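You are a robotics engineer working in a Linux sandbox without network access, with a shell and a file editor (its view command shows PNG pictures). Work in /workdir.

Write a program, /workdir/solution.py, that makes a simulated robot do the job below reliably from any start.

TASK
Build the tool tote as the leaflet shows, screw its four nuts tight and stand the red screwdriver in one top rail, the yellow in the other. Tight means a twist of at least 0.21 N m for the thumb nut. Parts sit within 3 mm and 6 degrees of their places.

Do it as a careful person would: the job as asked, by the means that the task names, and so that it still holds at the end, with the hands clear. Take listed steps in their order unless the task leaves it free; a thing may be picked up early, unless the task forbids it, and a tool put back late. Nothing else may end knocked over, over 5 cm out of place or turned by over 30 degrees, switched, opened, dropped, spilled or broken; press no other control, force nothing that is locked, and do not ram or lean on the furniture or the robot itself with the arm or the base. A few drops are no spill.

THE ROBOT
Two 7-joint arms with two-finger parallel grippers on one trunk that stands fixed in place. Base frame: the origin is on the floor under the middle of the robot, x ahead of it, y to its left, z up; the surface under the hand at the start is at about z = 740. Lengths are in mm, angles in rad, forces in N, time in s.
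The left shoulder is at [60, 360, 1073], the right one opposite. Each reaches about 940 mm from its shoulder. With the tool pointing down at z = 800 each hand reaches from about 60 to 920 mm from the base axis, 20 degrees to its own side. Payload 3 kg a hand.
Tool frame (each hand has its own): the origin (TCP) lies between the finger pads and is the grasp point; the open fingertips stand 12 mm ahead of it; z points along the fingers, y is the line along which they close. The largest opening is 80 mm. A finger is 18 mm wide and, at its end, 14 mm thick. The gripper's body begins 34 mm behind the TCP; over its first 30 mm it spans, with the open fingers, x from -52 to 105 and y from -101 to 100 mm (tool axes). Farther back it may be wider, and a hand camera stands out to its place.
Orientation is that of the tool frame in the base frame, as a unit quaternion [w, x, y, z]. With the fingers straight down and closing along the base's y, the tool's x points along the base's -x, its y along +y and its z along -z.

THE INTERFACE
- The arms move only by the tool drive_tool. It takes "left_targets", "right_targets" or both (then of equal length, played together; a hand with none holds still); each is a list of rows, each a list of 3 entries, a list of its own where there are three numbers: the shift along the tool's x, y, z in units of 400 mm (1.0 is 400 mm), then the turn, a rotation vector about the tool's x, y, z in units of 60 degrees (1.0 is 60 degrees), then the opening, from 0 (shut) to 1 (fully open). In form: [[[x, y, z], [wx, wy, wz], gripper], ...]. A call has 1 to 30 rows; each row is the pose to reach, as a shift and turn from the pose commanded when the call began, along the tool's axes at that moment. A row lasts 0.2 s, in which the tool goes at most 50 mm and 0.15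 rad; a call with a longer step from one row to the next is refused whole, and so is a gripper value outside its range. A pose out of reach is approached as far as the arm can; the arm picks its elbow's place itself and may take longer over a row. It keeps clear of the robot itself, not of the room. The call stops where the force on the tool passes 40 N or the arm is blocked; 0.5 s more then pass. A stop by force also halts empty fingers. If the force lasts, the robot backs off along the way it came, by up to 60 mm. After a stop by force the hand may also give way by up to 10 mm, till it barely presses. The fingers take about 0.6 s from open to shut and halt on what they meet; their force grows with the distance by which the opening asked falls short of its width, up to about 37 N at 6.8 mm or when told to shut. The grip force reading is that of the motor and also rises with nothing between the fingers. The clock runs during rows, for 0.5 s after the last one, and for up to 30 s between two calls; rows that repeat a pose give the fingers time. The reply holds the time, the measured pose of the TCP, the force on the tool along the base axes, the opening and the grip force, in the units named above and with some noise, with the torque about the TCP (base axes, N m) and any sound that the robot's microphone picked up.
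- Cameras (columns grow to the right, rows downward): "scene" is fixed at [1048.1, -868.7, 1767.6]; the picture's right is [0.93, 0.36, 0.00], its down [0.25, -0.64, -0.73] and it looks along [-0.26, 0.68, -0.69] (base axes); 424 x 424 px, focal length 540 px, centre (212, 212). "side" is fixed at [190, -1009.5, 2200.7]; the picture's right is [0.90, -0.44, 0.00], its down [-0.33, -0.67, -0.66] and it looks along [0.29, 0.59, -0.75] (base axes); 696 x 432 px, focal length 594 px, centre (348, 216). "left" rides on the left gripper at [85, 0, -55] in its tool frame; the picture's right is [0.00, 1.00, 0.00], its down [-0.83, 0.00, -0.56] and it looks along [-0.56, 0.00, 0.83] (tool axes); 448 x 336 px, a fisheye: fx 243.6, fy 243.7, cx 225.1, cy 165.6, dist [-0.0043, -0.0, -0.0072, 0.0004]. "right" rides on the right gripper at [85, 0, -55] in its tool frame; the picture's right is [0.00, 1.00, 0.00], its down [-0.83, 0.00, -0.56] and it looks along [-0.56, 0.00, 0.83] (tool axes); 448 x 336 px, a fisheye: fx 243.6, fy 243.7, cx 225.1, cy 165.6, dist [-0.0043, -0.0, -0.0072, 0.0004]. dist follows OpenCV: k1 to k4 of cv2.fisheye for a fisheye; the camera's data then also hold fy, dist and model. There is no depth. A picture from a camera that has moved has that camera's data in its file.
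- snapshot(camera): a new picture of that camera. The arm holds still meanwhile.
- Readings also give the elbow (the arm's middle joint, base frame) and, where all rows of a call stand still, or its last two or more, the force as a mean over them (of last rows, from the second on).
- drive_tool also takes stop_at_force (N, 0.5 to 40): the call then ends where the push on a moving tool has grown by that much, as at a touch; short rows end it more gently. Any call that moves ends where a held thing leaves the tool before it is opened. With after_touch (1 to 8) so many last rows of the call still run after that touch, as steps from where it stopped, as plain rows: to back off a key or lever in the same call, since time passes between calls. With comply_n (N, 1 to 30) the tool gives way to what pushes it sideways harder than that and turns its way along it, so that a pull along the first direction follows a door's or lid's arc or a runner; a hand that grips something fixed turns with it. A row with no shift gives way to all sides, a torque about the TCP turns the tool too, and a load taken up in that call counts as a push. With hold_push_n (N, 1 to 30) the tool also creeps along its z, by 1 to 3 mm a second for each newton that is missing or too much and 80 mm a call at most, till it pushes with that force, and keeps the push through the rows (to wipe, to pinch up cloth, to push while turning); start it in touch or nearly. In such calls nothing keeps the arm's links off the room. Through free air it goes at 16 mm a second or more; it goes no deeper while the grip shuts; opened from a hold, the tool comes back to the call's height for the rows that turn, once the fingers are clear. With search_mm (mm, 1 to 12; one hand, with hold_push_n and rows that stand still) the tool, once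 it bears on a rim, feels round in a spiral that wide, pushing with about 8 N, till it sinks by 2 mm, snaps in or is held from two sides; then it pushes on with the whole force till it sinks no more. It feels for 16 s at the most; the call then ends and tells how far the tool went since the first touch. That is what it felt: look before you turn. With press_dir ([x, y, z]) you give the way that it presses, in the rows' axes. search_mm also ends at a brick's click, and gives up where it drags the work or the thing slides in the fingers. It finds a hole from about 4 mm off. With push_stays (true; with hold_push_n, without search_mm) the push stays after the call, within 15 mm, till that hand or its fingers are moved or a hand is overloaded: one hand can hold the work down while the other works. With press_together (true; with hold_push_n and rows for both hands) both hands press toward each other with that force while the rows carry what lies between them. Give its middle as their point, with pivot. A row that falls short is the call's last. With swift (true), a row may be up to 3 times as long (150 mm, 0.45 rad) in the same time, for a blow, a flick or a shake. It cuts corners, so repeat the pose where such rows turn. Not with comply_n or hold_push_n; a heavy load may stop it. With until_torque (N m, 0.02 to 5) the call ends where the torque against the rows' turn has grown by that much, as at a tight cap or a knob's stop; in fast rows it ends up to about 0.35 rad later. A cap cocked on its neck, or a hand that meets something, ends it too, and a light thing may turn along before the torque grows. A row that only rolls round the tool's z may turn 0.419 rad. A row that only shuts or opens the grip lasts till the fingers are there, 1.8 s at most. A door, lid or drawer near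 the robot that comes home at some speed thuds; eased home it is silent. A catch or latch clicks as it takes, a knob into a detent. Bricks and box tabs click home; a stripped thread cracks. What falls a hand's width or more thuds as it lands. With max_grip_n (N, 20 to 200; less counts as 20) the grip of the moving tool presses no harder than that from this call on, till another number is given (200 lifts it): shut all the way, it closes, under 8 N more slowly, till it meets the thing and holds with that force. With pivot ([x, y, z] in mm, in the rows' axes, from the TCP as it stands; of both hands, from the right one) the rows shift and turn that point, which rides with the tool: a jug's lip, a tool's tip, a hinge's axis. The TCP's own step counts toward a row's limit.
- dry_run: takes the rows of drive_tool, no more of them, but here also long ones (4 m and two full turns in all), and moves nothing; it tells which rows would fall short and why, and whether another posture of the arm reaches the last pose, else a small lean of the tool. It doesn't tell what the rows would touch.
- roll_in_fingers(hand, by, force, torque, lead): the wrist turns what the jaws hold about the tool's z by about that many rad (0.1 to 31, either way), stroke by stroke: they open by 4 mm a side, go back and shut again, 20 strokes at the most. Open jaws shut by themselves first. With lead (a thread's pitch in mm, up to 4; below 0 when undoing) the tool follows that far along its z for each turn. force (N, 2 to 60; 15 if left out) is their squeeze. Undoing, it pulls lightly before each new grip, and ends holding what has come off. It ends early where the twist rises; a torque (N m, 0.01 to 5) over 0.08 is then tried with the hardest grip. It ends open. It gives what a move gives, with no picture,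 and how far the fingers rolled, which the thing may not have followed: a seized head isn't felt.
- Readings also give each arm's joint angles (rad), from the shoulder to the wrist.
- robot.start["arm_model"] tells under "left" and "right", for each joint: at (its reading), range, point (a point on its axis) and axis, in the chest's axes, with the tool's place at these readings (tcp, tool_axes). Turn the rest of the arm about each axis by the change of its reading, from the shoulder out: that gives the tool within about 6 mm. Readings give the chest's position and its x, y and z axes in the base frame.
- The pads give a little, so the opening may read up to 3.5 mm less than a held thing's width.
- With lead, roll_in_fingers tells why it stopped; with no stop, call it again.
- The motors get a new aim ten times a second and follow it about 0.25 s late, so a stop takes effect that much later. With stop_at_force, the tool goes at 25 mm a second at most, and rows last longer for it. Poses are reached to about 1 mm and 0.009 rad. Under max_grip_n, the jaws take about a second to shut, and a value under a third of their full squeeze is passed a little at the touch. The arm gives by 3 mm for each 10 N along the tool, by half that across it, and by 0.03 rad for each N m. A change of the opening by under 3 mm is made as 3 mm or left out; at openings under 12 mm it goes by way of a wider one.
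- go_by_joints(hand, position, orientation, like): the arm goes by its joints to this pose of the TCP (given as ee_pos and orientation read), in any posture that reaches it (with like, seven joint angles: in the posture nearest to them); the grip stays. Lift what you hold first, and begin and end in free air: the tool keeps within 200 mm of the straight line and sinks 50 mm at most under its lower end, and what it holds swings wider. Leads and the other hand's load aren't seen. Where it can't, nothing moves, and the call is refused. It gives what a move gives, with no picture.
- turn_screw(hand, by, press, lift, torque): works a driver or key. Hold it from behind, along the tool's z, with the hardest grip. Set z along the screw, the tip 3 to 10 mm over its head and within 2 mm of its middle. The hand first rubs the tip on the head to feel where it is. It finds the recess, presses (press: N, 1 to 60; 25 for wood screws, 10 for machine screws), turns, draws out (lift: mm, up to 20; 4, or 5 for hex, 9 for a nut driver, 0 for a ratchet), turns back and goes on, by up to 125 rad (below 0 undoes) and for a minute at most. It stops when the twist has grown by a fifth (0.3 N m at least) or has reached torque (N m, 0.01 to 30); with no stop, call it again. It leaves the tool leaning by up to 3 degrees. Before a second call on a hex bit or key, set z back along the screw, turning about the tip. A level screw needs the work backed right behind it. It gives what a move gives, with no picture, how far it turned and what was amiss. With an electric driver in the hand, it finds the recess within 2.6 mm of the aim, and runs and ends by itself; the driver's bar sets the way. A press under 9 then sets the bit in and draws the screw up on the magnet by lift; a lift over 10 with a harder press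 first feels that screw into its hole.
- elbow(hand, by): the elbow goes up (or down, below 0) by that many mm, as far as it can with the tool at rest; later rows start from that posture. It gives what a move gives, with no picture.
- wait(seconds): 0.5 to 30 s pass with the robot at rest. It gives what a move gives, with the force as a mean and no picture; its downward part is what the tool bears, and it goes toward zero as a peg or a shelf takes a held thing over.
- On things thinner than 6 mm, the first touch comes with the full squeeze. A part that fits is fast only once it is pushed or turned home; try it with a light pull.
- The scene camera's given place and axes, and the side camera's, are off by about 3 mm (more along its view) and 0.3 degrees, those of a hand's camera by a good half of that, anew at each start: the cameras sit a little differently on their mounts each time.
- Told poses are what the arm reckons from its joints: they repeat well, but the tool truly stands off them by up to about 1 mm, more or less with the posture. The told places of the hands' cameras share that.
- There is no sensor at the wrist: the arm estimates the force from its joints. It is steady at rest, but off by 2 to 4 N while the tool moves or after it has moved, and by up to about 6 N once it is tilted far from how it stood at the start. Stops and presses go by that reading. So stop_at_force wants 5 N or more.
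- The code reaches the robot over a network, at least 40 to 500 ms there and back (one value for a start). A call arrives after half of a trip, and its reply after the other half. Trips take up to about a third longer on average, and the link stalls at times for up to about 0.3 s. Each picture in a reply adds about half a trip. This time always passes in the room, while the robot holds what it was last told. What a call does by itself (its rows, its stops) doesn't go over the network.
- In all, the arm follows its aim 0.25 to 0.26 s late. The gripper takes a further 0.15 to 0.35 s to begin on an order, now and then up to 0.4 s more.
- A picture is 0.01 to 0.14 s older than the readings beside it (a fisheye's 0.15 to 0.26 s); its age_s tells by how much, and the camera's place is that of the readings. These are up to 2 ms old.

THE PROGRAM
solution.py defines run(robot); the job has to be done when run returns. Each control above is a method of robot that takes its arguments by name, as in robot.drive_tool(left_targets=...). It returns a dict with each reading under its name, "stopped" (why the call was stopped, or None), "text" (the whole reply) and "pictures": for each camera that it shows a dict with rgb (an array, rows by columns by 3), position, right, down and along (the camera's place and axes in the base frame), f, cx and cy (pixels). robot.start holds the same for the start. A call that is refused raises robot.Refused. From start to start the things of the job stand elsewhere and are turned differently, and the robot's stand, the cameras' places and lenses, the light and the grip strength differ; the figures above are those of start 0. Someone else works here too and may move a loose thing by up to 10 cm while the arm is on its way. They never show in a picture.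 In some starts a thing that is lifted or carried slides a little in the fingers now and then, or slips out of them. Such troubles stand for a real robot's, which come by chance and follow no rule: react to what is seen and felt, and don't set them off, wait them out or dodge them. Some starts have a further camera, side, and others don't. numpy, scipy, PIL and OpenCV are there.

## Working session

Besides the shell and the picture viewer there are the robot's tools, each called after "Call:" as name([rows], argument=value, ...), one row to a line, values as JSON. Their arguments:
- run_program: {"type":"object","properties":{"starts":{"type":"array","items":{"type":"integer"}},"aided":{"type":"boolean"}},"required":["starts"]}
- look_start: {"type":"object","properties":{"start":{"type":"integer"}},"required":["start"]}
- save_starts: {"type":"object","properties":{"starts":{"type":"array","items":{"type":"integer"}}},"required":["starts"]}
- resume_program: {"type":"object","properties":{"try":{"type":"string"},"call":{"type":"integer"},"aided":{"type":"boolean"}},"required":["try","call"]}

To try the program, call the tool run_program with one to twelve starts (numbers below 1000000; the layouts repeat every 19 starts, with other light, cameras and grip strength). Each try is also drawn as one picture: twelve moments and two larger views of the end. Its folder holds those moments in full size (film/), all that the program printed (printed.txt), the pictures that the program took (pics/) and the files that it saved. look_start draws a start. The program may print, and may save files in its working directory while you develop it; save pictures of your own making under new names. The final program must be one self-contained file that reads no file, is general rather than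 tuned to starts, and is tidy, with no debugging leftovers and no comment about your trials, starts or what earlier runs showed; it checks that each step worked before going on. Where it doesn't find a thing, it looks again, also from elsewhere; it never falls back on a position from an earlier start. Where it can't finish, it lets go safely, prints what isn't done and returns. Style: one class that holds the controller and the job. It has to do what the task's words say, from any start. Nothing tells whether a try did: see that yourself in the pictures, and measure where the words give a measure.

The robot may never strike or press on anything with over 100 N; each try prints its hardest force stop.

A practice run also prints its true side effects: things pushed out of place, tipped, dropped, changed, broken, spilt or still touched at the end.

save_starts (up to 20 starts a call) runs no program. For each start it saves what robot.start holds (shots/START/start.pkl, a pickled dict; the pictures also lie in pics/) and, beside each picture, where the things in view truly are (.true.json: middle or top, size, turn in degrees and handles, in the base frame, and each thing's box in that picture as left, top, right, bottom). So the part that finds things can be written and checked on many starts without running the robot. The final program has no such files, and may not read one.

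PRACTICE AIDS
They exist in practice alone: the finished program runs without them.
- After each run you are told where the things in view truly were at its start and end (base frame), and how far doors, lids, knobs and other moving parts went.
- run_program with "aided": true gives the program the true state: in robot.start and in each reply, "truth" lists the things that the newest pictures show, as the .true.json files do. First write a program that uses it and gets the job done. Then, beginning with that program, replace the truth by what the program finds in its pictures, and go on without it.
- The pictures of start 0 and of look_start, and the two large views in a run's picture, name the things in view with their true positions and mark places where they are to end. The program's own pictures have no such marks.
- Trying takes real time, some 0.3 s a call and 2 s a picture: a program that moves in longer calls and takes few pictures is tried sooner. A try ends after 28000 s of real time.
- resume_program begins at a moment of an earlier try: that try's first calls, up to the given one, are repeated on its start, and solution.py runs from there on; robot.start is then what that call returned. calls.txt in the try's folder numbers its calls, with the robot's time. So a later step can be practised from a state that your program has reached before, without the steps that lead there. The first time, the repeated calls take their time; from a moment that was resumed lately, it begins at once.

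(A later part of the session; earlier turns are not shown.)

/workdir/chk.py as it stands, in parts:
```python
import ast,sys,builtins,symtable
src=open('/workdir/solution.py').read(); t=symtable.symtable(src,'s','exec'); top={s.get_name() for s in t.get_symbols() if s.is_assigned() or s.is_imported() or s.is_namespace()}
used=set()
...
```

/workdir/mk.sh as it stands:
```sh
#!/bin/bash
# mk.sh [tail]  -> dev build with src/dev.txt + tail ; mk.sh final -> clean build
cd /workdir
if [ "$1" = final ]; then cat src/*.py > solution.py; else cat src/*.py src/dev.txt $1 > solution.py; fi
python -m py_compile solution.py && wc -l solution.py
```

```bash
cd /workdir && cat src/55_look.py
```

```text
    # ------------------------------------------------------------ looking

    def look(self, hand):
        picture = self.robot.snapshot(camera=hand)["pictures"][hand]
        view = make_view(picture, self.width(hand), self.mount[hand])
        view.by = hand
        change = self.tcp(hand)[:3, 3] - view.tool[:3, 3]
        self.bias[hand] = self.bias[hand] + change
        self.aim[hand] = pose(*-change) @ self.aim[hand]
        return view

    def look_from(self, hand, T):
        self.travel(hand, self.pulled_in(hand, T, 8), rest=2)
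        return self.look(hand)

    def sweep(self, hand, shift=0.0):
        """Pictures of the hand's half of the table: along its near edge, and back along the far one."""
        self.opening[hand] = 80.0
        ys = SIDE[hand] * (np.array([520, 350, 180, 10]) - shift)
        stations = [(650 + shift, y, 975, -15) for y in ys] + [(830 - shift, y, 955, 10) for y in ys[::-1]]
        return [self.look_from(hand, tool((x, y, z), self.bearing(hand, (x, y, z)) / 2, lean))
                for x, y, z, lean in stations]

    def calibrate(self, hand):
        """Find how the camera sits on the hand from pictures of the floor with only the last joint turned."""
        spot = self.pulled_in(hand, tool((*self.floor[:2, 3], 935)), 30)[:3, 3]
        shots = []
        for turn in (-90, 0, 90, 180):
            view = self.look_from(hand, tool(spot, self.bearing(hand, spot) - SIDE[hand] * turn))
            T, quality, spread = fit(SHAPES["floor"], self.floor, [view], (4, 4, 3, 0.4, 0.4, 1.5))
            if quality > 0.55 and spread[:3].max() < 0.5:
                shots.append((view.told, inv(view.pose) @ T))
        if len(shots) < 3:
            return False
        points = [(x, y, z) for x, y in RODS for z in (DECK, ROD_TOP)]

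        def misses(x):
            floor = carry(self.floor @ pose(x[6], x[7], 0, x[8]), points)
            gaps = [carry(told @ twist(x) @ seen, points) - floor for told, seen in shots]
            return np.r_[np.ravel(gaps), x[:3] / 2, x[3:6] / 0.2]

        x = least_squares(misses, np.zeros(9)).x
        self.mount[hand] = twist(x)
        self.floor = self.floor @ pose(x[6], x[7], 0, x[8])
        return True

    def screens(self, T, *but):
        return [(SHAPES[kind], place) for kind, place in self.things(*but) if apart(place, T) < 260]

    def find(self, views, kind, count=1, area=WORKTOP):
        """The poses of up to so many parts of a kind that stand outside the tote, the surest first."""
        found, shape, info = [], self.tote() if kind == "floor" else SHAPES[kind], KINDS[kind]
        if kind == "floor" and not self.wanted("short"):
            info = info._replace(level=RIM, colour=None, sure=0.04)
        for score, T in candidates(views, shape, info, area, count + 4):
            if kind != "floor" and (np.abs((inv(self.floor) @ T)[:2, 3]) < (137, 82)).all():
                continue
            near = nearest_views(views, kind, T)
            ways = [T, T @ pose(yaw=180)] if kind in ("rail", "floor") else [T]
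            foot = [(SHAPES["rack"], raised(T, -6))] if kind in BOARDS else []
            sigma = (6 if kind in BOARDS else 3, 3, 0, 0, 0, 3 if info.turn else 0)
            T, quality, _ = max((fit(shape, P, near, sigma, foot) for P in ways), key=lambda f: f[1])
            if score * quality > info.sure:
                found.append((score * quality, T))
        log("find", kind, [round(f[0], 2) for f in found])
        return [T for _, T in sorted(found, key=lambda f: -f[0])[:count]]

    def wanted(self, kind):
        """The seats of a kind that are still empty."""
        return [seat for seat in KINDS[kind].seats
                if not any(p.kind == kind and apart(p.seat, seat) < 10 for p in self.built)]

    def due(self):
        """The kind of part that the leaflet asks for next."""
        return next((kind for kind in KINDS if self.wanted(kind)), None)

    def missing(self, kind):
        """How many more parts of a kind are needed than are known to lie about."""
        return len(self.wanted(kind)) - sum(p.kind == kind for p in self.loose)

    def note_stand(self, kind, T):
        self.stands = [p for p in self.stands if p.kind != kind] + [SimpleNamespace(kind=kind, pose=T)]

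    def find_rack(self, views):
        """The boards' rack, near where it was or else traced from the tall handle board."""
        known = [p.pose for p in self.stands if p.kind == "rack"]
        ways = [T @ pose(yaw=a) @ inv(IN_RACK[-1][1]) for T in self.find(views, "handle", 9)[:2] for a in (0, 180)]
        ways = known + [T for T in ways if all(apart(P, T) < 120 for P in known)]
        load = merged([(SHAPES["rack"], pose())] + [(SHAPES[kind], place) for kind, place in IN_RACK if self.wanted(kind)])
        fits = [fit(load, T, nearest_views(views, "rack", T, 4), (3, 2, 0, 0, 0, 1.5)) for T in ways]
        log("rack fits", [round(f[1], 2) for f in fits])
        for T, quality, _ in sorted(fits, key=lambda f: -f[1])[:1]:
            if quality > 0.35:
                self.note_stand("rack", T)

    def find_boards(self, views, rack):
        """The boards that are still wanted and stand in the rack."""
        for kind in BOARDS:
            fits = []
            for place in [place for k, place in IN_RACK if k == kind and self.missing(kind)]:
                others = [(SHAPES[k], rack @ P) for k, P in IN_RACK if P is not place and self.wanted(k)]
                others.append((SHAPES["rack"], rack))
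                near, tries = nearest_views(views, kind, rack @ place, 4), []
                for x in (0, -60, 60, -20, 20, -40, 40):
                    tries.append(fit(SHAPES[kind], rack @ place @ pose(x), near, (12, 1, 0, 1, 0, 0.5), others))
                    if tries[-1][1] > 0.66 and (kind != "long" or len(tries) > 2):
                        break
                T, quality, _ = max(tries, key=lambda f: f[1])
                quality *= credit(near, kind, T, others, 0.3 if KINDS[kind].colour == "wood" else 0.1)
                log("board", kind, round(quality, 2))
                if quality > KINDS[kind].seen:
                    fits.append((quality, SimpleNamespace(kind=kind, pose=T)))
            self.loose += [part for _, part in sorted(fits, key=lambda f: -f[0])[:self.missing(kind)]]

    def find_in_seat(self, views, kind, seat, hands=()):
        """Take note of a part that is in this seat, or part of the way in. Tells whether there is one.

        The floor's recesses are too shallow to judge by eye: a part counts as in one only if it was felt to go home.
        """
        info, best = KINDS[kind], (None, 0.0)
        for height in np.arange(0, info.entry + 4, 8):
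            for yaw in (0, 20, -20, 45) if kind == "post" else (0,):
                start = self.floor @ seat @ pose(z=height, yaw=yaw)
                T, quality, _ = fit(SHAPES[kind], start, views, (1, 1, 3, 1.5, 1.5, 1.5 * bool(info.turn) + 3 * bool(yaw)),
                                    self.screens(start) + list(hands))
                best = (T, quality) if quality > best[1] + 0.08 else best
            if best[1] > info.seen + 0.15:
                break
        log("seated", kind, best[0] is not None and untwist(inv(self.floor @ seat) @ best[0]), round(best[1], 2))
        if best[1] < info.seen:
            return False
        if kind in BOARDS and not hands and best[1] * credit(views, kind, best[0], self.screens(best[0]), 0.45) < info.seen:
            return False
        heights = carry(inv(self.floor @ seat) @ best[0], ends(kind))[:, 2]
        if kind == "nut" and heights.mean() < THREAD + 1:
            self.built.append(SimpleNamespace(kind=kind, seat=raised(seat, max(heights.mean(), 0)), fast=False))
        elif heights.mean() < 3 and heights.max() < 5 and (seat[2, 3] > SUNK or apart(seat, self.felt_home) < 10):
            self.built.append(SimpleNamespace(kind=kind, seat=seat, fast=True))
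        else:
            self.loose.append(SimpleNamespace(kind=kind, pose=best[0]))
        return True

    def fit_fallen(self, views, kind, T, spread):
        """Fit a part that may lie anyhow. A pose that is mostly hidden, or inside another thing, rates 0."""
        screens, near = self.screens(T), nearest_views(views, kind, T, 4)
        T, quality, _ = fit(SHAPES[kind], T, near, np.array([1, 1, 1, 2, 2, 1.5]) * spread, screens, middle_of(kind, T))
        shown = [len(seen_edges(v, SHAPES[kind], inv(v.pose) @ T, screens_for(v, screens))) for v in near]
        sound = buried(kind, T, screens) < 0.08 and carry(T, SKINS[kind])[:, 2].min() > TABLE - 8 and \
            sum(shown) > 0.4 * len(SHAPES[kind].edges)
        doubt = 0.8 ** sum(p.kind == kind and mismatch(kind, p.pose, T) < 10 for p in self.missed)
        return T, quality * doubt * credit(near, kind, T, screens, 0.65) if sound else 0.0

    def fallen_poses(self, views, kind, area):
        """The likeliest (pose, quality) pairs for a part that lies flat or askew on the table or on something."""
        feet = (0, 7, 20) + ((45, 66, RIM) if len(self.built) > 2 else ())
        middle, area = pose(z=KINDS[kind].level / 2), np.minimum(area, [[LEAFLET_FOOT + 15], [np.inf]])
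        wedged = [raised(self.floor @ seat, height) @ middle @ twist([0, 0, 0, 0, angle, 0]) @ inv(middle)
                  for seat in self.wanted(kind) if kind in BOARDS for height in (30, 45, 60) for angle in (-32, -16, 16, 32)]
        fits = [self.fit_fallen(views, kind, T, 3.5) for T in search(views, kind, area, feet, self.cloud(), 50) + wedged]
        fits = [self.fit_fallen(views, kind, T, 2) for T, _ in sorted(fits, key=lambda f: -f[1])[:10]]
        return sorted(fits, key=lambda f: -f[1])

    def find_fallen(self, views, kind, area):
        """Look for a part that has fallen, and make sure of it from close by."""
        seen, tried, fits = KINDS[kind].seen, [], [(None, 0.0)]
        for T, quality in self.fallen_poses(views, kind, area):
            spot = middle_of(kind, T)
            if quality > 0.5 * seen > 0.5 * fits[0][1] and len(tried) < 3 and all(apart(spot, P) > 40 for P in tried):
                tried.append(spot)
                fits.append(self.look_closely(views, kind, T))
                if fits[-1][1] < seen + 0.1:
                    fits += self.fallen_poses(views, kind, spot[:2, 3:] + (-60, 60))[:1]
                    log("again", middle_of(kind, fits[-1][0])[:3, 3].round(), round(float(fits[-1][1]), 2))
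                fits.sort(key=lambda f: -f[1])
        if fits[0][1] > seen * (LEAST_FALLEN if area is WORKTOP else 1):
            self.loose.append(SimpleNamespace(kind=kind, pose=alike(kind, fits[0][0])[0]))

    def look_closely(self, views, kind, T):
        """Fit a part, either way up, after adding two pictures from close by to the views."""
        spot = middle_of(kind, T)
        hand = min(HANDS, key=lambda h: apart(spot, pose(*self.shoulder[h])))
        views += self.discount([self.look_from(hand, self.viewpoint(hand, spot[:3, 3], turn)) for turn in (-50, 50)])
        ways = [T] + ([flipped(kind, T)] if len(alike(kind, T)) == 1 else [])
        fits = [self.fit_fallen(views, kind, P, spread) for P in ways for spread in (1, 3)]
        for i, (T, _) in enumerate(fits):
            if np.linalg.norm(carry(T - grounded(kind, T), SKINS[kind]), axis=1).max() < 5.5:
                fits[i] = self.fit_fallen(views, kind, grounded(kind, T), np.array([2, 2, 0, 0, 0, 1]))
        log("close", kind, [(middle_of(kind, T)[:3, 3].round(), round(tilt_of(T)), round(float(q), 2)) for T, q in fits])
        return max(fits, key=lambda f: f[1])

    def viewpoint(self, hand, spot, turn):
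        """A tool pose from which the camera sees a spot from as near as is safe."""
        cloud, yaw = self.cloud(), self.bearing(hand, spot) + turn
        poses = [self.pulled_in(hand, pose(*spot[:2], z, yaw) @ tool((10, 0, 0)), 8) for z in range(860, 1001, 20)]
        return next((T for T in poses if T[2, 3] > spot[2] + 100 and self.room(hand, T, 80, cloud) > 20), poses[-1])

    def discount(self, views):
        """Keep the edges of all that is known from being taken for those of something else."""
        for view in views:
            explain(view, [(SHAPES[kind], T) for kind, T in self.things()])
        return views

    def recognise(self, views, area):
        """Find all that is not yet in the tote. Tells whether nothing is missing."""
        known, self.loose, self.built = self.loose, [], [p for p in self.built if p.fast]
        if self.wanted("handle"):
            self.find_rack(views)
        self.discount(views)
        kind = self.due()
        for seat in self.wanted(kind) if kind else ():
            self.find_in_seat(nearest_views(views, kind, self.floor @ seat), kind, seat)
        for rack in [p for p in self.stands if p.kind == "rack"]:
            self.find_boards(views, rack.pose)
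        for kind in SMALL + DRIVERS:
            if self.missing(kind):
                self.loose += [SimpleNamespace(kind=kind, pose=T) for T in self.find(views, kind, self.missing(kind))]
        for nut in [p for p in self.small() if p.kind == "nut" and known and all(apart(p.pose, k.pose) > 6 for k in known)]:
            self.loose = [p for p in self.loose if p is not nut]        # it has moved, and may lie upside down
            T, quality = self.look_closely(views, "nut", nut.pose)
            if quality > KINDS["nut"].seen:
                self.loose.append(SimpleNamespace(kind="nut", pose=T if fallen(T) else nut.pose))
        feet = np.array([p.pose[:2, 3] for p in self.loose if p.kind in DRIVERS])
        if len(feet) == 2 and np.linalg.norm(feet[1] - feet[0]) < 110:
            self.note_stand("block", pose(*feet.mean(0), TABLE, np.degrees(np.arctan2(*(feet[1] - feet[0])[::-1]))))
        if self.block_home is None:
            self.right_edge = min(self.right_edge, self.cloud()[:, 1].min())
        for kind in filter(self.missing, KINDS):
            self.discount(views)
            self.find_fallen(views, kind, area)
        return not any(map(self.missing, KINDS))

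    def tote(self):
        """All that is built, as one shape in the floor's frame."""
        return merged([(SHAPES[p.kind], p.seat) for p in self.built if p.kind != "nut"])

    def find_tote(self, views):
        """Find the tote near its last place, or else anywhere. Tells whether it was found."""
        if self.floor is not None:
            T, quality, _ = fit(self.tote(), self.floor, nearest_views(views, "floor", self.floor), (6, 6, 0, 0, 0, 2))
            log("tote again", untwist(inv(self.floor) @ T), round(quality, 2))
            if quality > 0.5:
                self.floor = T
                return True
        for self.floor in self.find(views, "floor"):
            return True
        return False

    def survey(self, suspect):
        """Look the table over, from other places too while something is missing; for that, near the suspect place first.

        While one hand holds a part, the other one only looks for the tote.
        """
        views, hands = [], [hand for hand in HANDS if not self.held[hand]]
        for shift in (0, 60, -50):
            views += [view for hand in hands for view in self.sweep(hand, shift)]
            if not self.find_tote(views):
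                continue
            if len(hands) == 1:
                return
            for hand in HANDS[::-1]:
                self.calibrated[hand] = self.calibrated[hand] or self.calibrate(hand)
            for view in views:
                view.pose = view.told @ self.mount[view.by]
            area = WORKTOP if shift or suspect is None else np.clip(suspect[:2, 3:] + (-220, 220), *np.hsplit(np.array(WORKTOP), 2))
            if self.recognise(views, area) and all(self.calibrated.values()):
                return
        raise Trouble("not all parts can be found")

    def sight(self, hand, part, spread):
        """Refine a loose part's pose from a new picture; a board's together with its neighbours in the rack."""
        view, info = self.look(hand), KINDS[part.kind]
        start, least = stance(part.pose), info.seen
        screens = self.screens(start, part) + [self.hand_at(OTHER[hand])]
        if fallen(start):
            T, quality, left = fit(SHAPES[part.kind], start, [view], (spread, spread, 0.7, 1, 1, spread / 2), screens,
                                   middle_of(part.kind, start))
            least *= LEAST_FALLEN - 0.1
        else:
            if part.kind in BOARDS:
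                start, spread, least = self.sight_rack(view, part, spread), 0.4, least - 0.08
            lean = 1.0 if part.kind in BOARDS + DRIVERS else 0.1
            sigma = (spread, spread, 0.3, lean, lean if part.kind in DRIVERS else 0.1, spread / 2 if info.turn else 0)
            T, quality, left = fit(SHAPES[part.kind], start, [view], sigma, screens)
        log("sight", part.kind, untwist(inv(part.pose) @ T), round(quality, 2), left)
        if quality < least:
            raise Trouble(f"a {info.name} is not where it was")
        part.pose = T

    def sight_rack(self, view, board, spread):
        """Where a picture shows a board, taken as one with the others that stand near it."""
        start = upright(board.pose)
        rest = [p for p in self.loose if p.kind in BOARDS and p is not board and apart(p.pose, start) < 330
                and p.pose[2, 3] < TABLE + 9 > start[2, 3] and not fallen(p.pose)]
        placed = [(SHAPES[board.kind], start)] + [(SHAPES[p.kind], p.pose) for p in rest]
        T, quality, left = fit_all(placed, [view], (spread, spread, 0.3, 0.1, 0.1, spread / 4),
                                   self.screens(start, board, *rest))
        log("rack", untwist(inv(start) @ T), round(quality, 2), left)
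        for p in rest + [p for p in self.stands if p.kind == "rack" and start[2, 3] < TABLE + 9]:
            p.pose = pose(*(T @ inv(start) @ p.pose)[:2, 3], p.pose[2, 3], yaw_of(T @ inv(start) @ p.pose))
        return T

    def hand_at(self, hand):
        return solid(PALM + fingers(self.width(hand))), self.tcp(hand)

    def tote_in(self, view, spread, others=()):
        """Where a picture shows the tote."""
        held = [(SHAPES[p.kind], self.tcp(h) @ p.grasp) for h, p in self.held.items() if p]
        screens, fits = [*held, *others, self.hand_at(OTHER[view.by])], []
        for size in (spread, 3 * spread + 2):
            fits.append(fit(self.tote(), self.floor, [view], (size, size, 1, 0.2, 0.2, size / 3), screens))
            log("tote", view.by, untwist(inv(self.floor) @ fits[-1][0]), round(fits[-1][1], 2), fits[-1][2])
            if fits[-1][1] > 0.5:
                break
        T, quality, _ = fits[-1] if fits[-1][1] > fits[0][1] + 0.1 else fits[0]
        if quality < KINDS["floor"].seen:
            raise Trouble("the tote is not where it was")
        return T

    def lookout(self, hand):
        """A pose from which the hand sees, from the side, what the other hand holds."""
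        holder, part = self.aim[OTHER[hand]], self.held[OTHER[hand]]
        target = carry(holder @ part.grasp, (0, 0, 20))
        ahead = LENS + 340 * np.array([-np.sin(np.radians(52)), 0, np.cos(np.radians(52))])
        cloud = self.cloud()
        spots = [tool(target, yaw, lean) @ pose(*-ahead) for yaw in range(-150, 151, 15) for lean in (25, 15)]
        spots = [T for T in spots if SIDE[hand] * (T[1, 3] - holder[1, 3]) > 80 and self.reaches(hand, T, 15)
                 and self.room(hand, T, 80, cloud) > 20]
        return min(spots, default=None, key=lambda T: abs(T[:2, 1] @ holder[:2, 1]) + apart(T, self.home(hand)) / 1000
                   - T[2, 2] * 2)

    def side_views(self, hand, spread, others=()):
        """The other hand's picture, if it stands by to look, placed so that it agrees on where the tote is."""
        if apart(self.aim[OTHER[hand]], self.home(OTHER[hand])) < 8:
            return []
        view = self.look(OTHER[hand])
        view.pose = self.floor @ inv(self.tote_in(view, spread, others)) @ view.pose
        return [view]

    def sight_held(self, views, spread):
        """Refine how the held part sits in the fingers. Tells whether it was seen there.

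        It can only slide between the pads; the other hand's picture, which judges depth badly, has a say in that alone.
        """
        own, part = views[0], self.held[views[0].by]
        tote = [(self.tote(), self.floor)]
        shifts = (12, -12, 24, -24) if part.kind in BOARDS and len(views) > 1 else ()
        best = None
        for shift, size in [(0, spread), (0, 7)] + [(shift, 5) for shift in shifts]:
            start = part.grasp @ pose(shift)
            terms = [(v, SHAPES[part.kind],
                      lambda x, A=inv(v.pose) @ own.tool, say=1 if v is own else BETWEEN_PADS: A @ twist(x * say) @ start,
                      screens_for(v, tote if v is own else tote + [(own.hand, own.tool)])) for v in views]
            x, quality, left = align(terms, (size, 0.4, size, min(size, 3) if part.kind in DRIVERS else 0.4, size, 0.4))
            log("held", part.kind, shift, x, round(quality, 2), left)
            shown = sum(len(seen_edges(v, shape, place(x), screens)) for v, shape, place, screens in terms)
            if best is None or (quality > best[1] + 0.1 and shown > 0.7 * best[2]):
                best = twist(x) @ start, quality, shown
            if best[1] > 0.6:
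                break
        if best[1] > 0.3:
            part.grasp = best[0]
        return best[1] > 0.3
```

```bash
cd /workdir && cat src/60_plan.py
```

```text
    # ------------------------------------------------------------ planning

    def way_cost(self, hand, way, opening, cloud, least):
        """What it costs for the hand to pass these poses with little room; 0 if it can't."""
        if not all(T[2, 2] < -0.5 and self.reaches(hand, T) for T in way):
            return 0.0
        gap = 25.0
        for T in way:
            gap = min(gap, self.room(hand, T, opening, cloud))
            if gap < least:
                return 0.0
        return (26 - gap) / 10

    def approach(self, hand, part, grasp):
        """The poses that the hand passes to take a part."""
        T = stance(part.pose) @ grasp
        return [T, T @ pose(z=-45), self.pulled_in(hand, T @ pose(z=-110), 6), raised(T, lift(part.kind))]

    def holds(self, part, cloud, hands=HANDS, ways=None):
        """The ways to get hold of a part, those with the cheapest grasp first."""
        for (cost, grasp), hand in itertools.product(GRASPS[part.kind] if ways is None else ways, hands):
            T, opening = stance(part.pose) @ grasp, gape(part.kind, grasp)
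            tight = T[2, 2] < -0.5 and fingertips(T, opening) > TABLE + 0.5 and self.reaches(hand, T) and \
                self.way_cost(hand, self.approach(hand, part, grasp), opening, cloud, self.margin)
            if tight:
                yield Hold(hand, grasp, cost, tight + abs(T[1, 3] - self.shoulder[hand][1]) / 1000)

    def plan(self, part, places, entry, hold=None, ways=None, keep_off=NOTHING):
        """The cheapest move of a part, with this hold or any, to one of the (cost, pose) places from that height down."""
        cloud, best = self.cloud(part), None
        there = heap(cloud, keep_off)
        for hand, grasp, cost, cramp in [hold] if hold else self.holds(part, cloud, ways=ways):
            if best and cost + 1 > best.cost:
                break
            held, first = squared(part.kind, grasp), split(self.shoulder[hand], part.pose @ grasp)[6]
            for (extra, place), turn in itertools.product(places, turns(part.kind)):
                T = place @ turn @ held
                facing = (self.floor[:2, 3] - T[:2, 3]) @ T[:2, 0] / 300 if entry else 0.0
                total = cost + cramp + extra + 0.5 + facing
                if (best and total >= best.cost) or not self.reaches(hand, T):
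                    continue
                total += abs(split(self.shoulder[hand], T)[6] - first) / 300
                if best and total >= best.cost:
                    continue
                way = [raised(T, h) for h in (0, entry / 2, entry + HOVER)] + [T @ pose(z=-30)]
                tight = self.way_cost(hand, way, KINDS[part.kind].width + 12, there, 2.5)
                if tight and (not best or total + tight / 2 < best.cost):
                    best = SimpleNamespace(cost=total + tight / 2, part=part, hand=hand, grasp=grasp, place=place @ turn)
        return best

    def plan_seat(self, part, hold=None):
        """The cheapest move of a part into the tote."""
        places = [(0.0, self.floor @ seat) for seat in self.wanted(part.kind)]
        if part.kind == "nut" and hold and hold.grasp[2, 2] > -0.995:
            return None
        move = self.plan(part, places, KINDS[part.kind].entry, hold, UPRIGHT_ON_NUT if part.kind == "nut" else None)
        if move:
            move.seat = inv(self.floor) @ move.place
        return move

    def handy(self, part, keep_off):
        """Whether a part could be picked up with little lean if these points were in the way too."""
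        limit, hands = (1, ["right"]) if part.kind == "nut" else (5, HANDS)
        ways = [way for way in GRASPS[part.kind] if way[0] < limit]
        return any(self.holds(part, heap(self.cloud(part), keep_off), hands, ways))

    def hemmed(self, part, tote):
        """Whether the screwdrivers and the finished tote will leave the hands too little room at a part."""
        return not any(hold.cramp < 2.2 and hold.cost < 9 for hold in self.holds(part, heap(tote, self.block_at_home())))

    def block_at_home(self):
        """Points on the screwdrivers and their block, where it belongs."""
        load = self.block_load()
        back = pose() if self.block_home is None else self.block_home @ inv(load[0].pose)
        return heap(*(carry(back @ p.pose, SKINS[p.kind]) for p in load))

    def if_moved(self, parts, shift, test, part):
        """What the test would say of a part if these parts were shifted."""
        poses = [p.pose for p in parts]
        for p in parts:
            p.pose = shift @ p.pose
        answer = test(part)
        for p, T in zip(parts, poses):
            p.pose = T
        return answer

    def if_at(self, part, place, test):
        return self.if_moved([part], place @ inv(part.pose), test, part)

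    def plan_aside(self, part, keep_off, good, hold=None):
        """The cheapest move of a part to a free spot that passes the test, away from these points."""
        if not (hold.grasp[2, 2] < -0.5 if hold else any(self.holds(part, self.cloud(part)))):
            return None
        tree = cKDTree(np.unique(np.r_[self.cloud(part), keep_off][:, :2].round(), axis=0))
        spots = np.stack(np.meshgrid(np.arange(540, 880, 12), np.arange(self.right_edge, 460, 12), [0]), -1).reshape(-1, 3)
        spots = spots[tree.query(spots[:, :2], distance_upper_bound=30)[0] > 26]
        if hold:
            spots = spots[np.linalg.norm((spots - self.shoulder[hold.hand])[:, :2], axis=1) < 800]
        places = []
        for yaw in range(0, min(KINDS[part.kind].turn, 180) or 1, 30):
            rims = spots[:, None] + carry(pose(yaw=yaw), footprint(part.kind))
            gaps = tree.query(rims[..., :2], distance_upper_bound=80)[0].min(1).clip(0, 80)
            inside = ((rims[..., :2] > (NEAR_EDGE + 10, self.right_edge + 10)) & (rims[..., :1] < LEAFLET_FOOT - 20)).all((1, 2))
            for (x, y, _), gap in zip(spots[inside & (gaps > 14)], gaps[inside & (gaps > 14)]):
                T = pose(x, y, TABLE, yaw)
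                cost = max((38 - gap) / 10, (gap - 38) / 60) + apart(T, part.pose) / 600 + max(0, y + 150) / 200
                places += [(cost, T @ pose(yaw=half)) for half in range(0, KINDS[part.kind].turn or 1, 180)]
        places = (p for p in sorted(places, key=lambda p: p[0])[:900] if self.if_at(part, p[1], good))
        for _ in range(8):
            move = self.plan(part, list(itertools.islice(places, 8)), 0, hold, keep_off=keep_off)
            if move:
                return move
        return None

    def plan_hand_over(self, giver, good):
        """Where the part in one hand is to be held, and how the other one takes it so that the test is passed."""
        part, taker, cloud = self.held[giver], OTHER[giver], self.cloud()
        given = inv(part.grasp)
        for turn, grasp in itertools.islice(takings(part.kind, given, 2.5), 40):
            taken = turn @ grasp
            down, across = given[:3, 2] + taken[:3, 2], SIDE[giver] * (taken[:3, 2] - given[:3, 2])
            level = np.eye(4)
            down = down if np.linalg.norm(down) > 0.1 else given[:3, 0]
            level[:3, :3] = Rotation.align_vectors([(0, 1, 0), -UP], [unit(across), unit(down)])[0].as_matrix()
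            level = level @ pose(*-given[:3, 3])
            for z, y, x, pitch in itertools.product((930, 980, 1030), (0, -90, 90), (600, 550), (0, -30, 30, -60, 60)):
                place = twist([x, y, z, 0, pitch, 0]) @ level
                ways = [(giver, place @ given), (giver, place @ given @ pose(z=-60)),
                        (taker, place @ taken), (taker, place @ taken @ pose(z=-110))]
                if all(self.reaches(hand, T, 20) and self.room(hand, T, 80, cloud) > 20 for hand, T in ways):
                    twin = SimpleNamespace(kind=part.kind, pose=place @ turn)
                    if good(twin, Hold(taker, grasp, 0, 0)):
                        return SimpleNamespace(place=place, turn=turn, grasp=grasp)
                    break
        return None

    def plan_slide(self, part, ways, shifts, good):
        """The first of these slides after which the part lies free and passes the test. It may slide off the rack or the floor."""
        cloud, points, down = self.cloud(part), carry(part.pose, SKINS[part.kind])[:, :2], fallen(part.pose)
        if carry(part.pose, SKINS[part.kind])[:, 2].min() > TABLE + (30 if down else 10):
            return None
        bases = [p for p in self.stands + self.built if p.kind == "rack" and (down or part.kind in BOARDS) or down and p.kind == "floor"]
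        under = [(SHAPES[p.kind], self.floor if p.kind == "floor" else p.pose) for p in bases if down]
        beside, everything = (cKDTree(np.unique(heap(self.cloud(part, *but), self.block_at_home())[:, :2].round(), axis=0))
                              for but in (bases, [] if down else bases))
        points = np.unique((points / 6).round(), axis=0) * 6
        borne = (points + points.mean(0)) / 2 if down else points          # what has to stay over the table
        starts = sorted(itertools.islice(self.holds(part, cloud, ways=ways), 60), key=lambda hold: hold.cost + hold.cramp)[:12]
        end, sunk = grounded(part.kind, part.pose) if down else part.pose, buried(part.kind, part.pose, under)
        for shift in shifts if starts else ():
            route = np.linspace((0, 0), shift, 9)
            if everything.query(points + shift)[0].min() < 6 or (borne + shift < (NEAR_EDGE, self.right_edge)).any():
                continue
            overlap = (beside.query(points + route[:, None], distance_upper_bound=6)[0] < 6).sum(1)
            if overlap.max() > overlap[0] or any(buried(part.kind, pose(*step) @ part.pose, under) > sunk + 0.01 for step in route):
                continue
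            for hand, grasp, _, _ in starts:
                way = [pose(*step) @ stance(part.pose) @ grasp for step in route[:0:-2]]
                if self.way_cost(hand, way, gape(part.kind, grasp), cloud, self.margin):
                    if self.if_at(part, pose(*shift) @ end, good):
                        return SimpleNamespace(part=part, hand=hand, grasp=grasp, shift=pose(*shift))
                    break
        return None

    def plan_fingertip_slide(self, part, good):
        """A slide by the fingertips. A part that has fallen may have far to go, and along the ribs of the rack."""
        racks = [p.pose for p in self.stands if p.kind == "rack" and fallen(part.pose)]
        steps, axes = (range(-300, 301, 25), racks[0][:2, :2]) if racks else (range(-150, 151, 25), np.eye(2))
        shifts = sorted(itertools.product(steps, repeat=2), key=lambda s: np.hypot(*s))[1:]
        return self.plan_slide(part, on_top(part), shifts @ axes.T, good)

    def in_reach(self, part, *but):
        """Whether a hand could get at a part, were the other small parts and these things not there."""
        return any(hold.cramp < 2.2 for hold in self.holds(part, self.cloud(*self.small(), *but), ways=touches(part)))

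    def block_load(self):
        """The screwdrivers' block and the screwdrivers in it."""
        return [p for p in self.stands + self.loose if p.kind in ("block",) + DRIVERS]

    def small(self, *but):
        return [p for p in self.loose if p.kind in SMALL and not any(p is b for b in but)]

    def plan_pull(self, shift):
        """A pull of the screwdrivers' block along its length by the screwdriver that goes ahead, small parts apart."""
        block, *drivers = load = self.block_load()
        driver = max(drivers, key=lambda p: p.pose[:2, 3] @ shift)
        route = [pose(*shift * share) for share in (0.25, 0.5, 0.75, 1.0)]
        swept = np.concatenate([carry(T @ block.pose, footprint("block")) for T in route])
        around = self.cloud(*load, *self.small())
        on_table = (swept[:, :2] > (NEAR_EDGE, self.right_edge - 20)).all()
        if on_table and cKDTree(around[:, :2]).query(swept[:, :2])[0].min() > 8:
            for hand, grasp, _, _ in self.holds(driver, self.cloud(driver)):
                if self.way_cost(hand, [T @ driver.pose @ grasp for T in route], gape("red", grasp), self.cloud(*load), 4):
                    return SimpleNamespace(part=driver, hand=hand, grasp=grasp, shift=route[-1], swept=swept)
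        return None

    def site_cost(self, T):
        """How badly the floor at T suits: the right hand turns all nuts, the left one brings all boards."""
        def lack(hand, kind, height):
            spots = [(T @ seat)[:3, 3] + (0, 0, height) for seat in KINDS[kind].seats]
            return max(0.0, 15 - min(posture(self.shoulder[hand], tool(p)).stretch for p in spots))

        points = carry(T, FLOOR_RIM)
        tall = [carry(p.pose, (x, 0, 0)) for p in self.loose if p.kind in DRIVERS + ("handle",)
                for x in ((-60, 0, 60) if p.kind == "handle" else (0,))]
        crowded = max([0.0] + [135 - np.linalg.norm((points - p)[:, :2], axis=1).min() for p in tall])
        return lack("right", "nut", 15) + lack("left", "short", 62) / 3 + lack("left", "long", 62) / 3 + \
            max(0.0, NEAR_EDGE - points[:, 0].min()) + crowded / 10

    def shut_out(self, part):
        """A test of whether the floor and its posts, at some pose, would keep the hands from a part."""
        posts = merged([(SHAPES[k], seat) for k in ("floor", "post") for seat in KINDS[k].seats])
        points, cloud = skin(posts, 10), self.cloud(*self.small(), *self.block_load(), *self.built)
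        holds = list(itertools.islice(self.holds(part, cloud, ways=touches(part)), 30))
        return lambda T: not any(self.way_cost(hand, self.approach(hand, part, grasp), gape(part.kind, grasp),
                                               heap(carry(T, points)), 10) for hand, grasp, _, _ in holds)

    def routes(self, stuck):
        """Ways to drag the floor to a good site, as lists of its poses, the best first. The stuck parts can't be moved yet."""
        fixed = cKDTree(np.concatenate([carry(p.pose, SKINS[p.kind]) for p in self.stands])[:, :2])
        small = [(carry(p.pose, footprint(p.kind)), any(p is s for s in stuck),
                  (1 + (p.kind == "rail")) * (1 if self.handy(p, NOTHING) else 2)) for p in self.small()]
        start = np.r_[self.floor[:2, 3], yaw_of(self.floor)]
        slack = min(20.0, fixed.query(carry(self.floor, FLOOR_RIM)[:, :2])[0].min() - 1)
        sites = []
        for x, y, yaw in itertools.product((612, 630, 650, 670), range(-150, 70, 20), range(0, 180, 10)):
            T = pose(x, y, TABLE, yaw)
            gap = fixed.query(carry(T, FLOOR_RIM)[:, :2])[0].min()
            if gap > 20:
                margin = np.mean([self.site_cost(T @ pose(yaw=a)) for a in (-4, 4)])
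                sites.append((margin + max(0, 50 - gap) / 20 + apart(T, SITE) / 100, T))
        tests = [self.shut_out(p) for p in stuck]
        sites = [(cost + 6 * sum(test(T) for test in tests), T) for cost, T in sorted(sites, key=lambda s: s[0])[:60]]
        found = []
        for (cost, T), half in itertools.product(sorted(sites, key=lambda s: s[0])[:30], (0, 180)):
            end = np.r_[T[:2, 3], start[2] + wrap(yaw_of(T) + half - start[2])]
            for shares in BENDS if abs(end[2] - start[2]) < 125 else ():
                via = start + (end - start) * shares
                steps = np.r_[np.linspace(start, via, 6)[1:], np.linspace(via, end, 6)[1:]]
                route = [pose(x, y, TABLE, yaw) for x, y, yaw in steps]
                rims = np.array([carry(P, FLOOR_RIM)[:, :2] for P in route])
                if fixed.query(rims)[0].min() > slack and rims[..., 0].min() > NEAR_EDGE - 40:
                    blocked = sum(intrusion(route, points) / 2 if fast else effort * (intrusion(route, points) > 0)
                                  for points, fast, effort in small)
                    found.append((cost + blocked + abs(end[2] - start[2]) / 60 + np.std(shares), route))
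        return [route for _, route in sorted(found, key=lambda f: f[0])]

    def plan_drag(self, stuck=()):
        """A route for the floor, and the post, hand and grasp to drag it by: if it can be, the post that leads."""
        cloud = heap(*(carry(p.pose, SKINS[p.kind]) for p in self.loose if p.kind in DRIVERS + BOARDS))
        for route in self.routes(stuck)[:40]:
            ways = [(cost + strain([self.floor] + route, post.seat) / 15, post, grasp) for post in self.built
                    if post.kind == "post" for cost, grasp in GRASPS["post"] if cost < 7]
            for (_, post, grasp), hand in itertools.product(sorted(ways, key=lambda way: way[0]), HANDS[::-1]):
                way = [self.floor @ post.seat @ grasp @ pose(z=-110)] + [T @ post.seat @ grasp for T in [self.floor] + route]
                yaws = [split(self.shoulder[hand], T)[6] for T in way]
                if np.abs(np.diff(yaws)).max() < 90 and self.way_cost(hand, way, 52, cloud, 10):
                    return SimpleNamespace(route=route, post=post, hand=hand, grasp=grasp, wary=bool(stuck))
        return None
```

```bash
cd /workdir && cat > strip.py <<'EOF'
import glob, re
s = ''.join(open(f).read() for f in sorted(glob.glob('src/*.py')))
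s = ''.join(l for l in s.splitlines(True) if not re.match(r'\s*(log|checkpoint)\(', l))
s = s.replace('T, quality, left = fit', 'T, quality, _ = fit').replace('x, quality, left = align', 'x, quality, _ = align')
open('solution.py', 'w').write(s)
EOF
sed -i 's#then cat src/\*.py > solution.py;#then python strip.py;#' mk.sh && ./mk.sh final && python chk.py; grep -n "log(\|checkpoint\|traceback\|print(" solution.py; python -m pyflakes solution.py 2>&1 | head; awk 'length > 130' solution.py | wc -l; cat chk.py; cat tr.sh
```

```text
2435 solution.py
unused {'run', 'grasps', 'side_grasps'}
no attr set() unused methods {'build', '__init__'}
302:def footprint(kind):
1736:            rims = spots[:, None] + carry(pose(yaw=yaw), footprint(part.kind))
1823:        swept = np.concatenate([carry(T @ block.pose, footprint("block")) for T in route])
1856:        small = [(carry(p.pose, footprint(p.kind)), any(p is s for s in stuck),
2085:        blocking = [p for p in self.small() if tree.query(carry(p.pose, footprint(p.kind))[:, :2])[0].min() < 8]
2411:                print(f"While leaving: {trouble}.")
2425:                print(f"Taking stock again: {trouble}.")
2431:        print("Not done: " + ", ".join(undone) + "." if undone else "The tote is built.")
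python3.13: No module named pyflakes
7
import ast,sys,builtins,symtable
src=open('/workdir/solution.py').read(); t=symtable.symtable(src,'s','exec'); top={s.get_name() for s in t.get_symbols() if s.is_assigned() or s.is_imported() or s.is_namespace()}
used=set()
def walk(t):
    for s in t.get_symbols():
        if s.is_global() and s.is_referenced() or (t.get_type()=='module' and s.is_referenced()):
            used.add(s.get_name())
            if s.get_name() not in top and not hasattr(builtins,s.get_name()): print('undefined',s.get_name(),'in',t.get_name())
    for c in t.get_children(): walk(c)
walk(t); print('unused',top-used)
tree=ast.parse(src); cls=[n for n in tree.body if isinstance(n,ast.ClassDef) and n.name=='ToteBuilder'][0]
meth={n.name for n in cls.body if isinstance(n,ast.FunctionDef)}; att={n.attr for n in ast.walk(cls) if isinstance(n,ast.Attribute) and isinstance(n.value,ast.Name) and n.value.id=='self'}
sto={n.attr for n in ast.walk(cls) if isinstance(n,ast.Attribute) and isinstance(n.ctx,ast.Store)}
print('no attr',att-meth-sto,'unused methods',meth-att)
#!/bin/bash
# tr.sh RUN : troubles per start
for d in $(printf 'runs/%03d_start*' $1); do echo "## ${d#*start} $(grep -E '^PRINT (Not|The)' $d/log.txt | cut -c7-60)"; awk '/^== ck/{ck=$2" "$5" b"$7} /^  #[0-9]+ t=/{n=$1; last=$0} /^(TROUBLE|CRASH)/{sub(/TROUBLE /,""); sub(/build>/,""); sub(/step>/,""); s=$0; if (s==p) printf "+"; else printf "%s  %s %s %s", (p?"\n":""), ck, n, s; p=s} END{if(p) print ""}' $d/log.txt | cut -c1-170; done
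```

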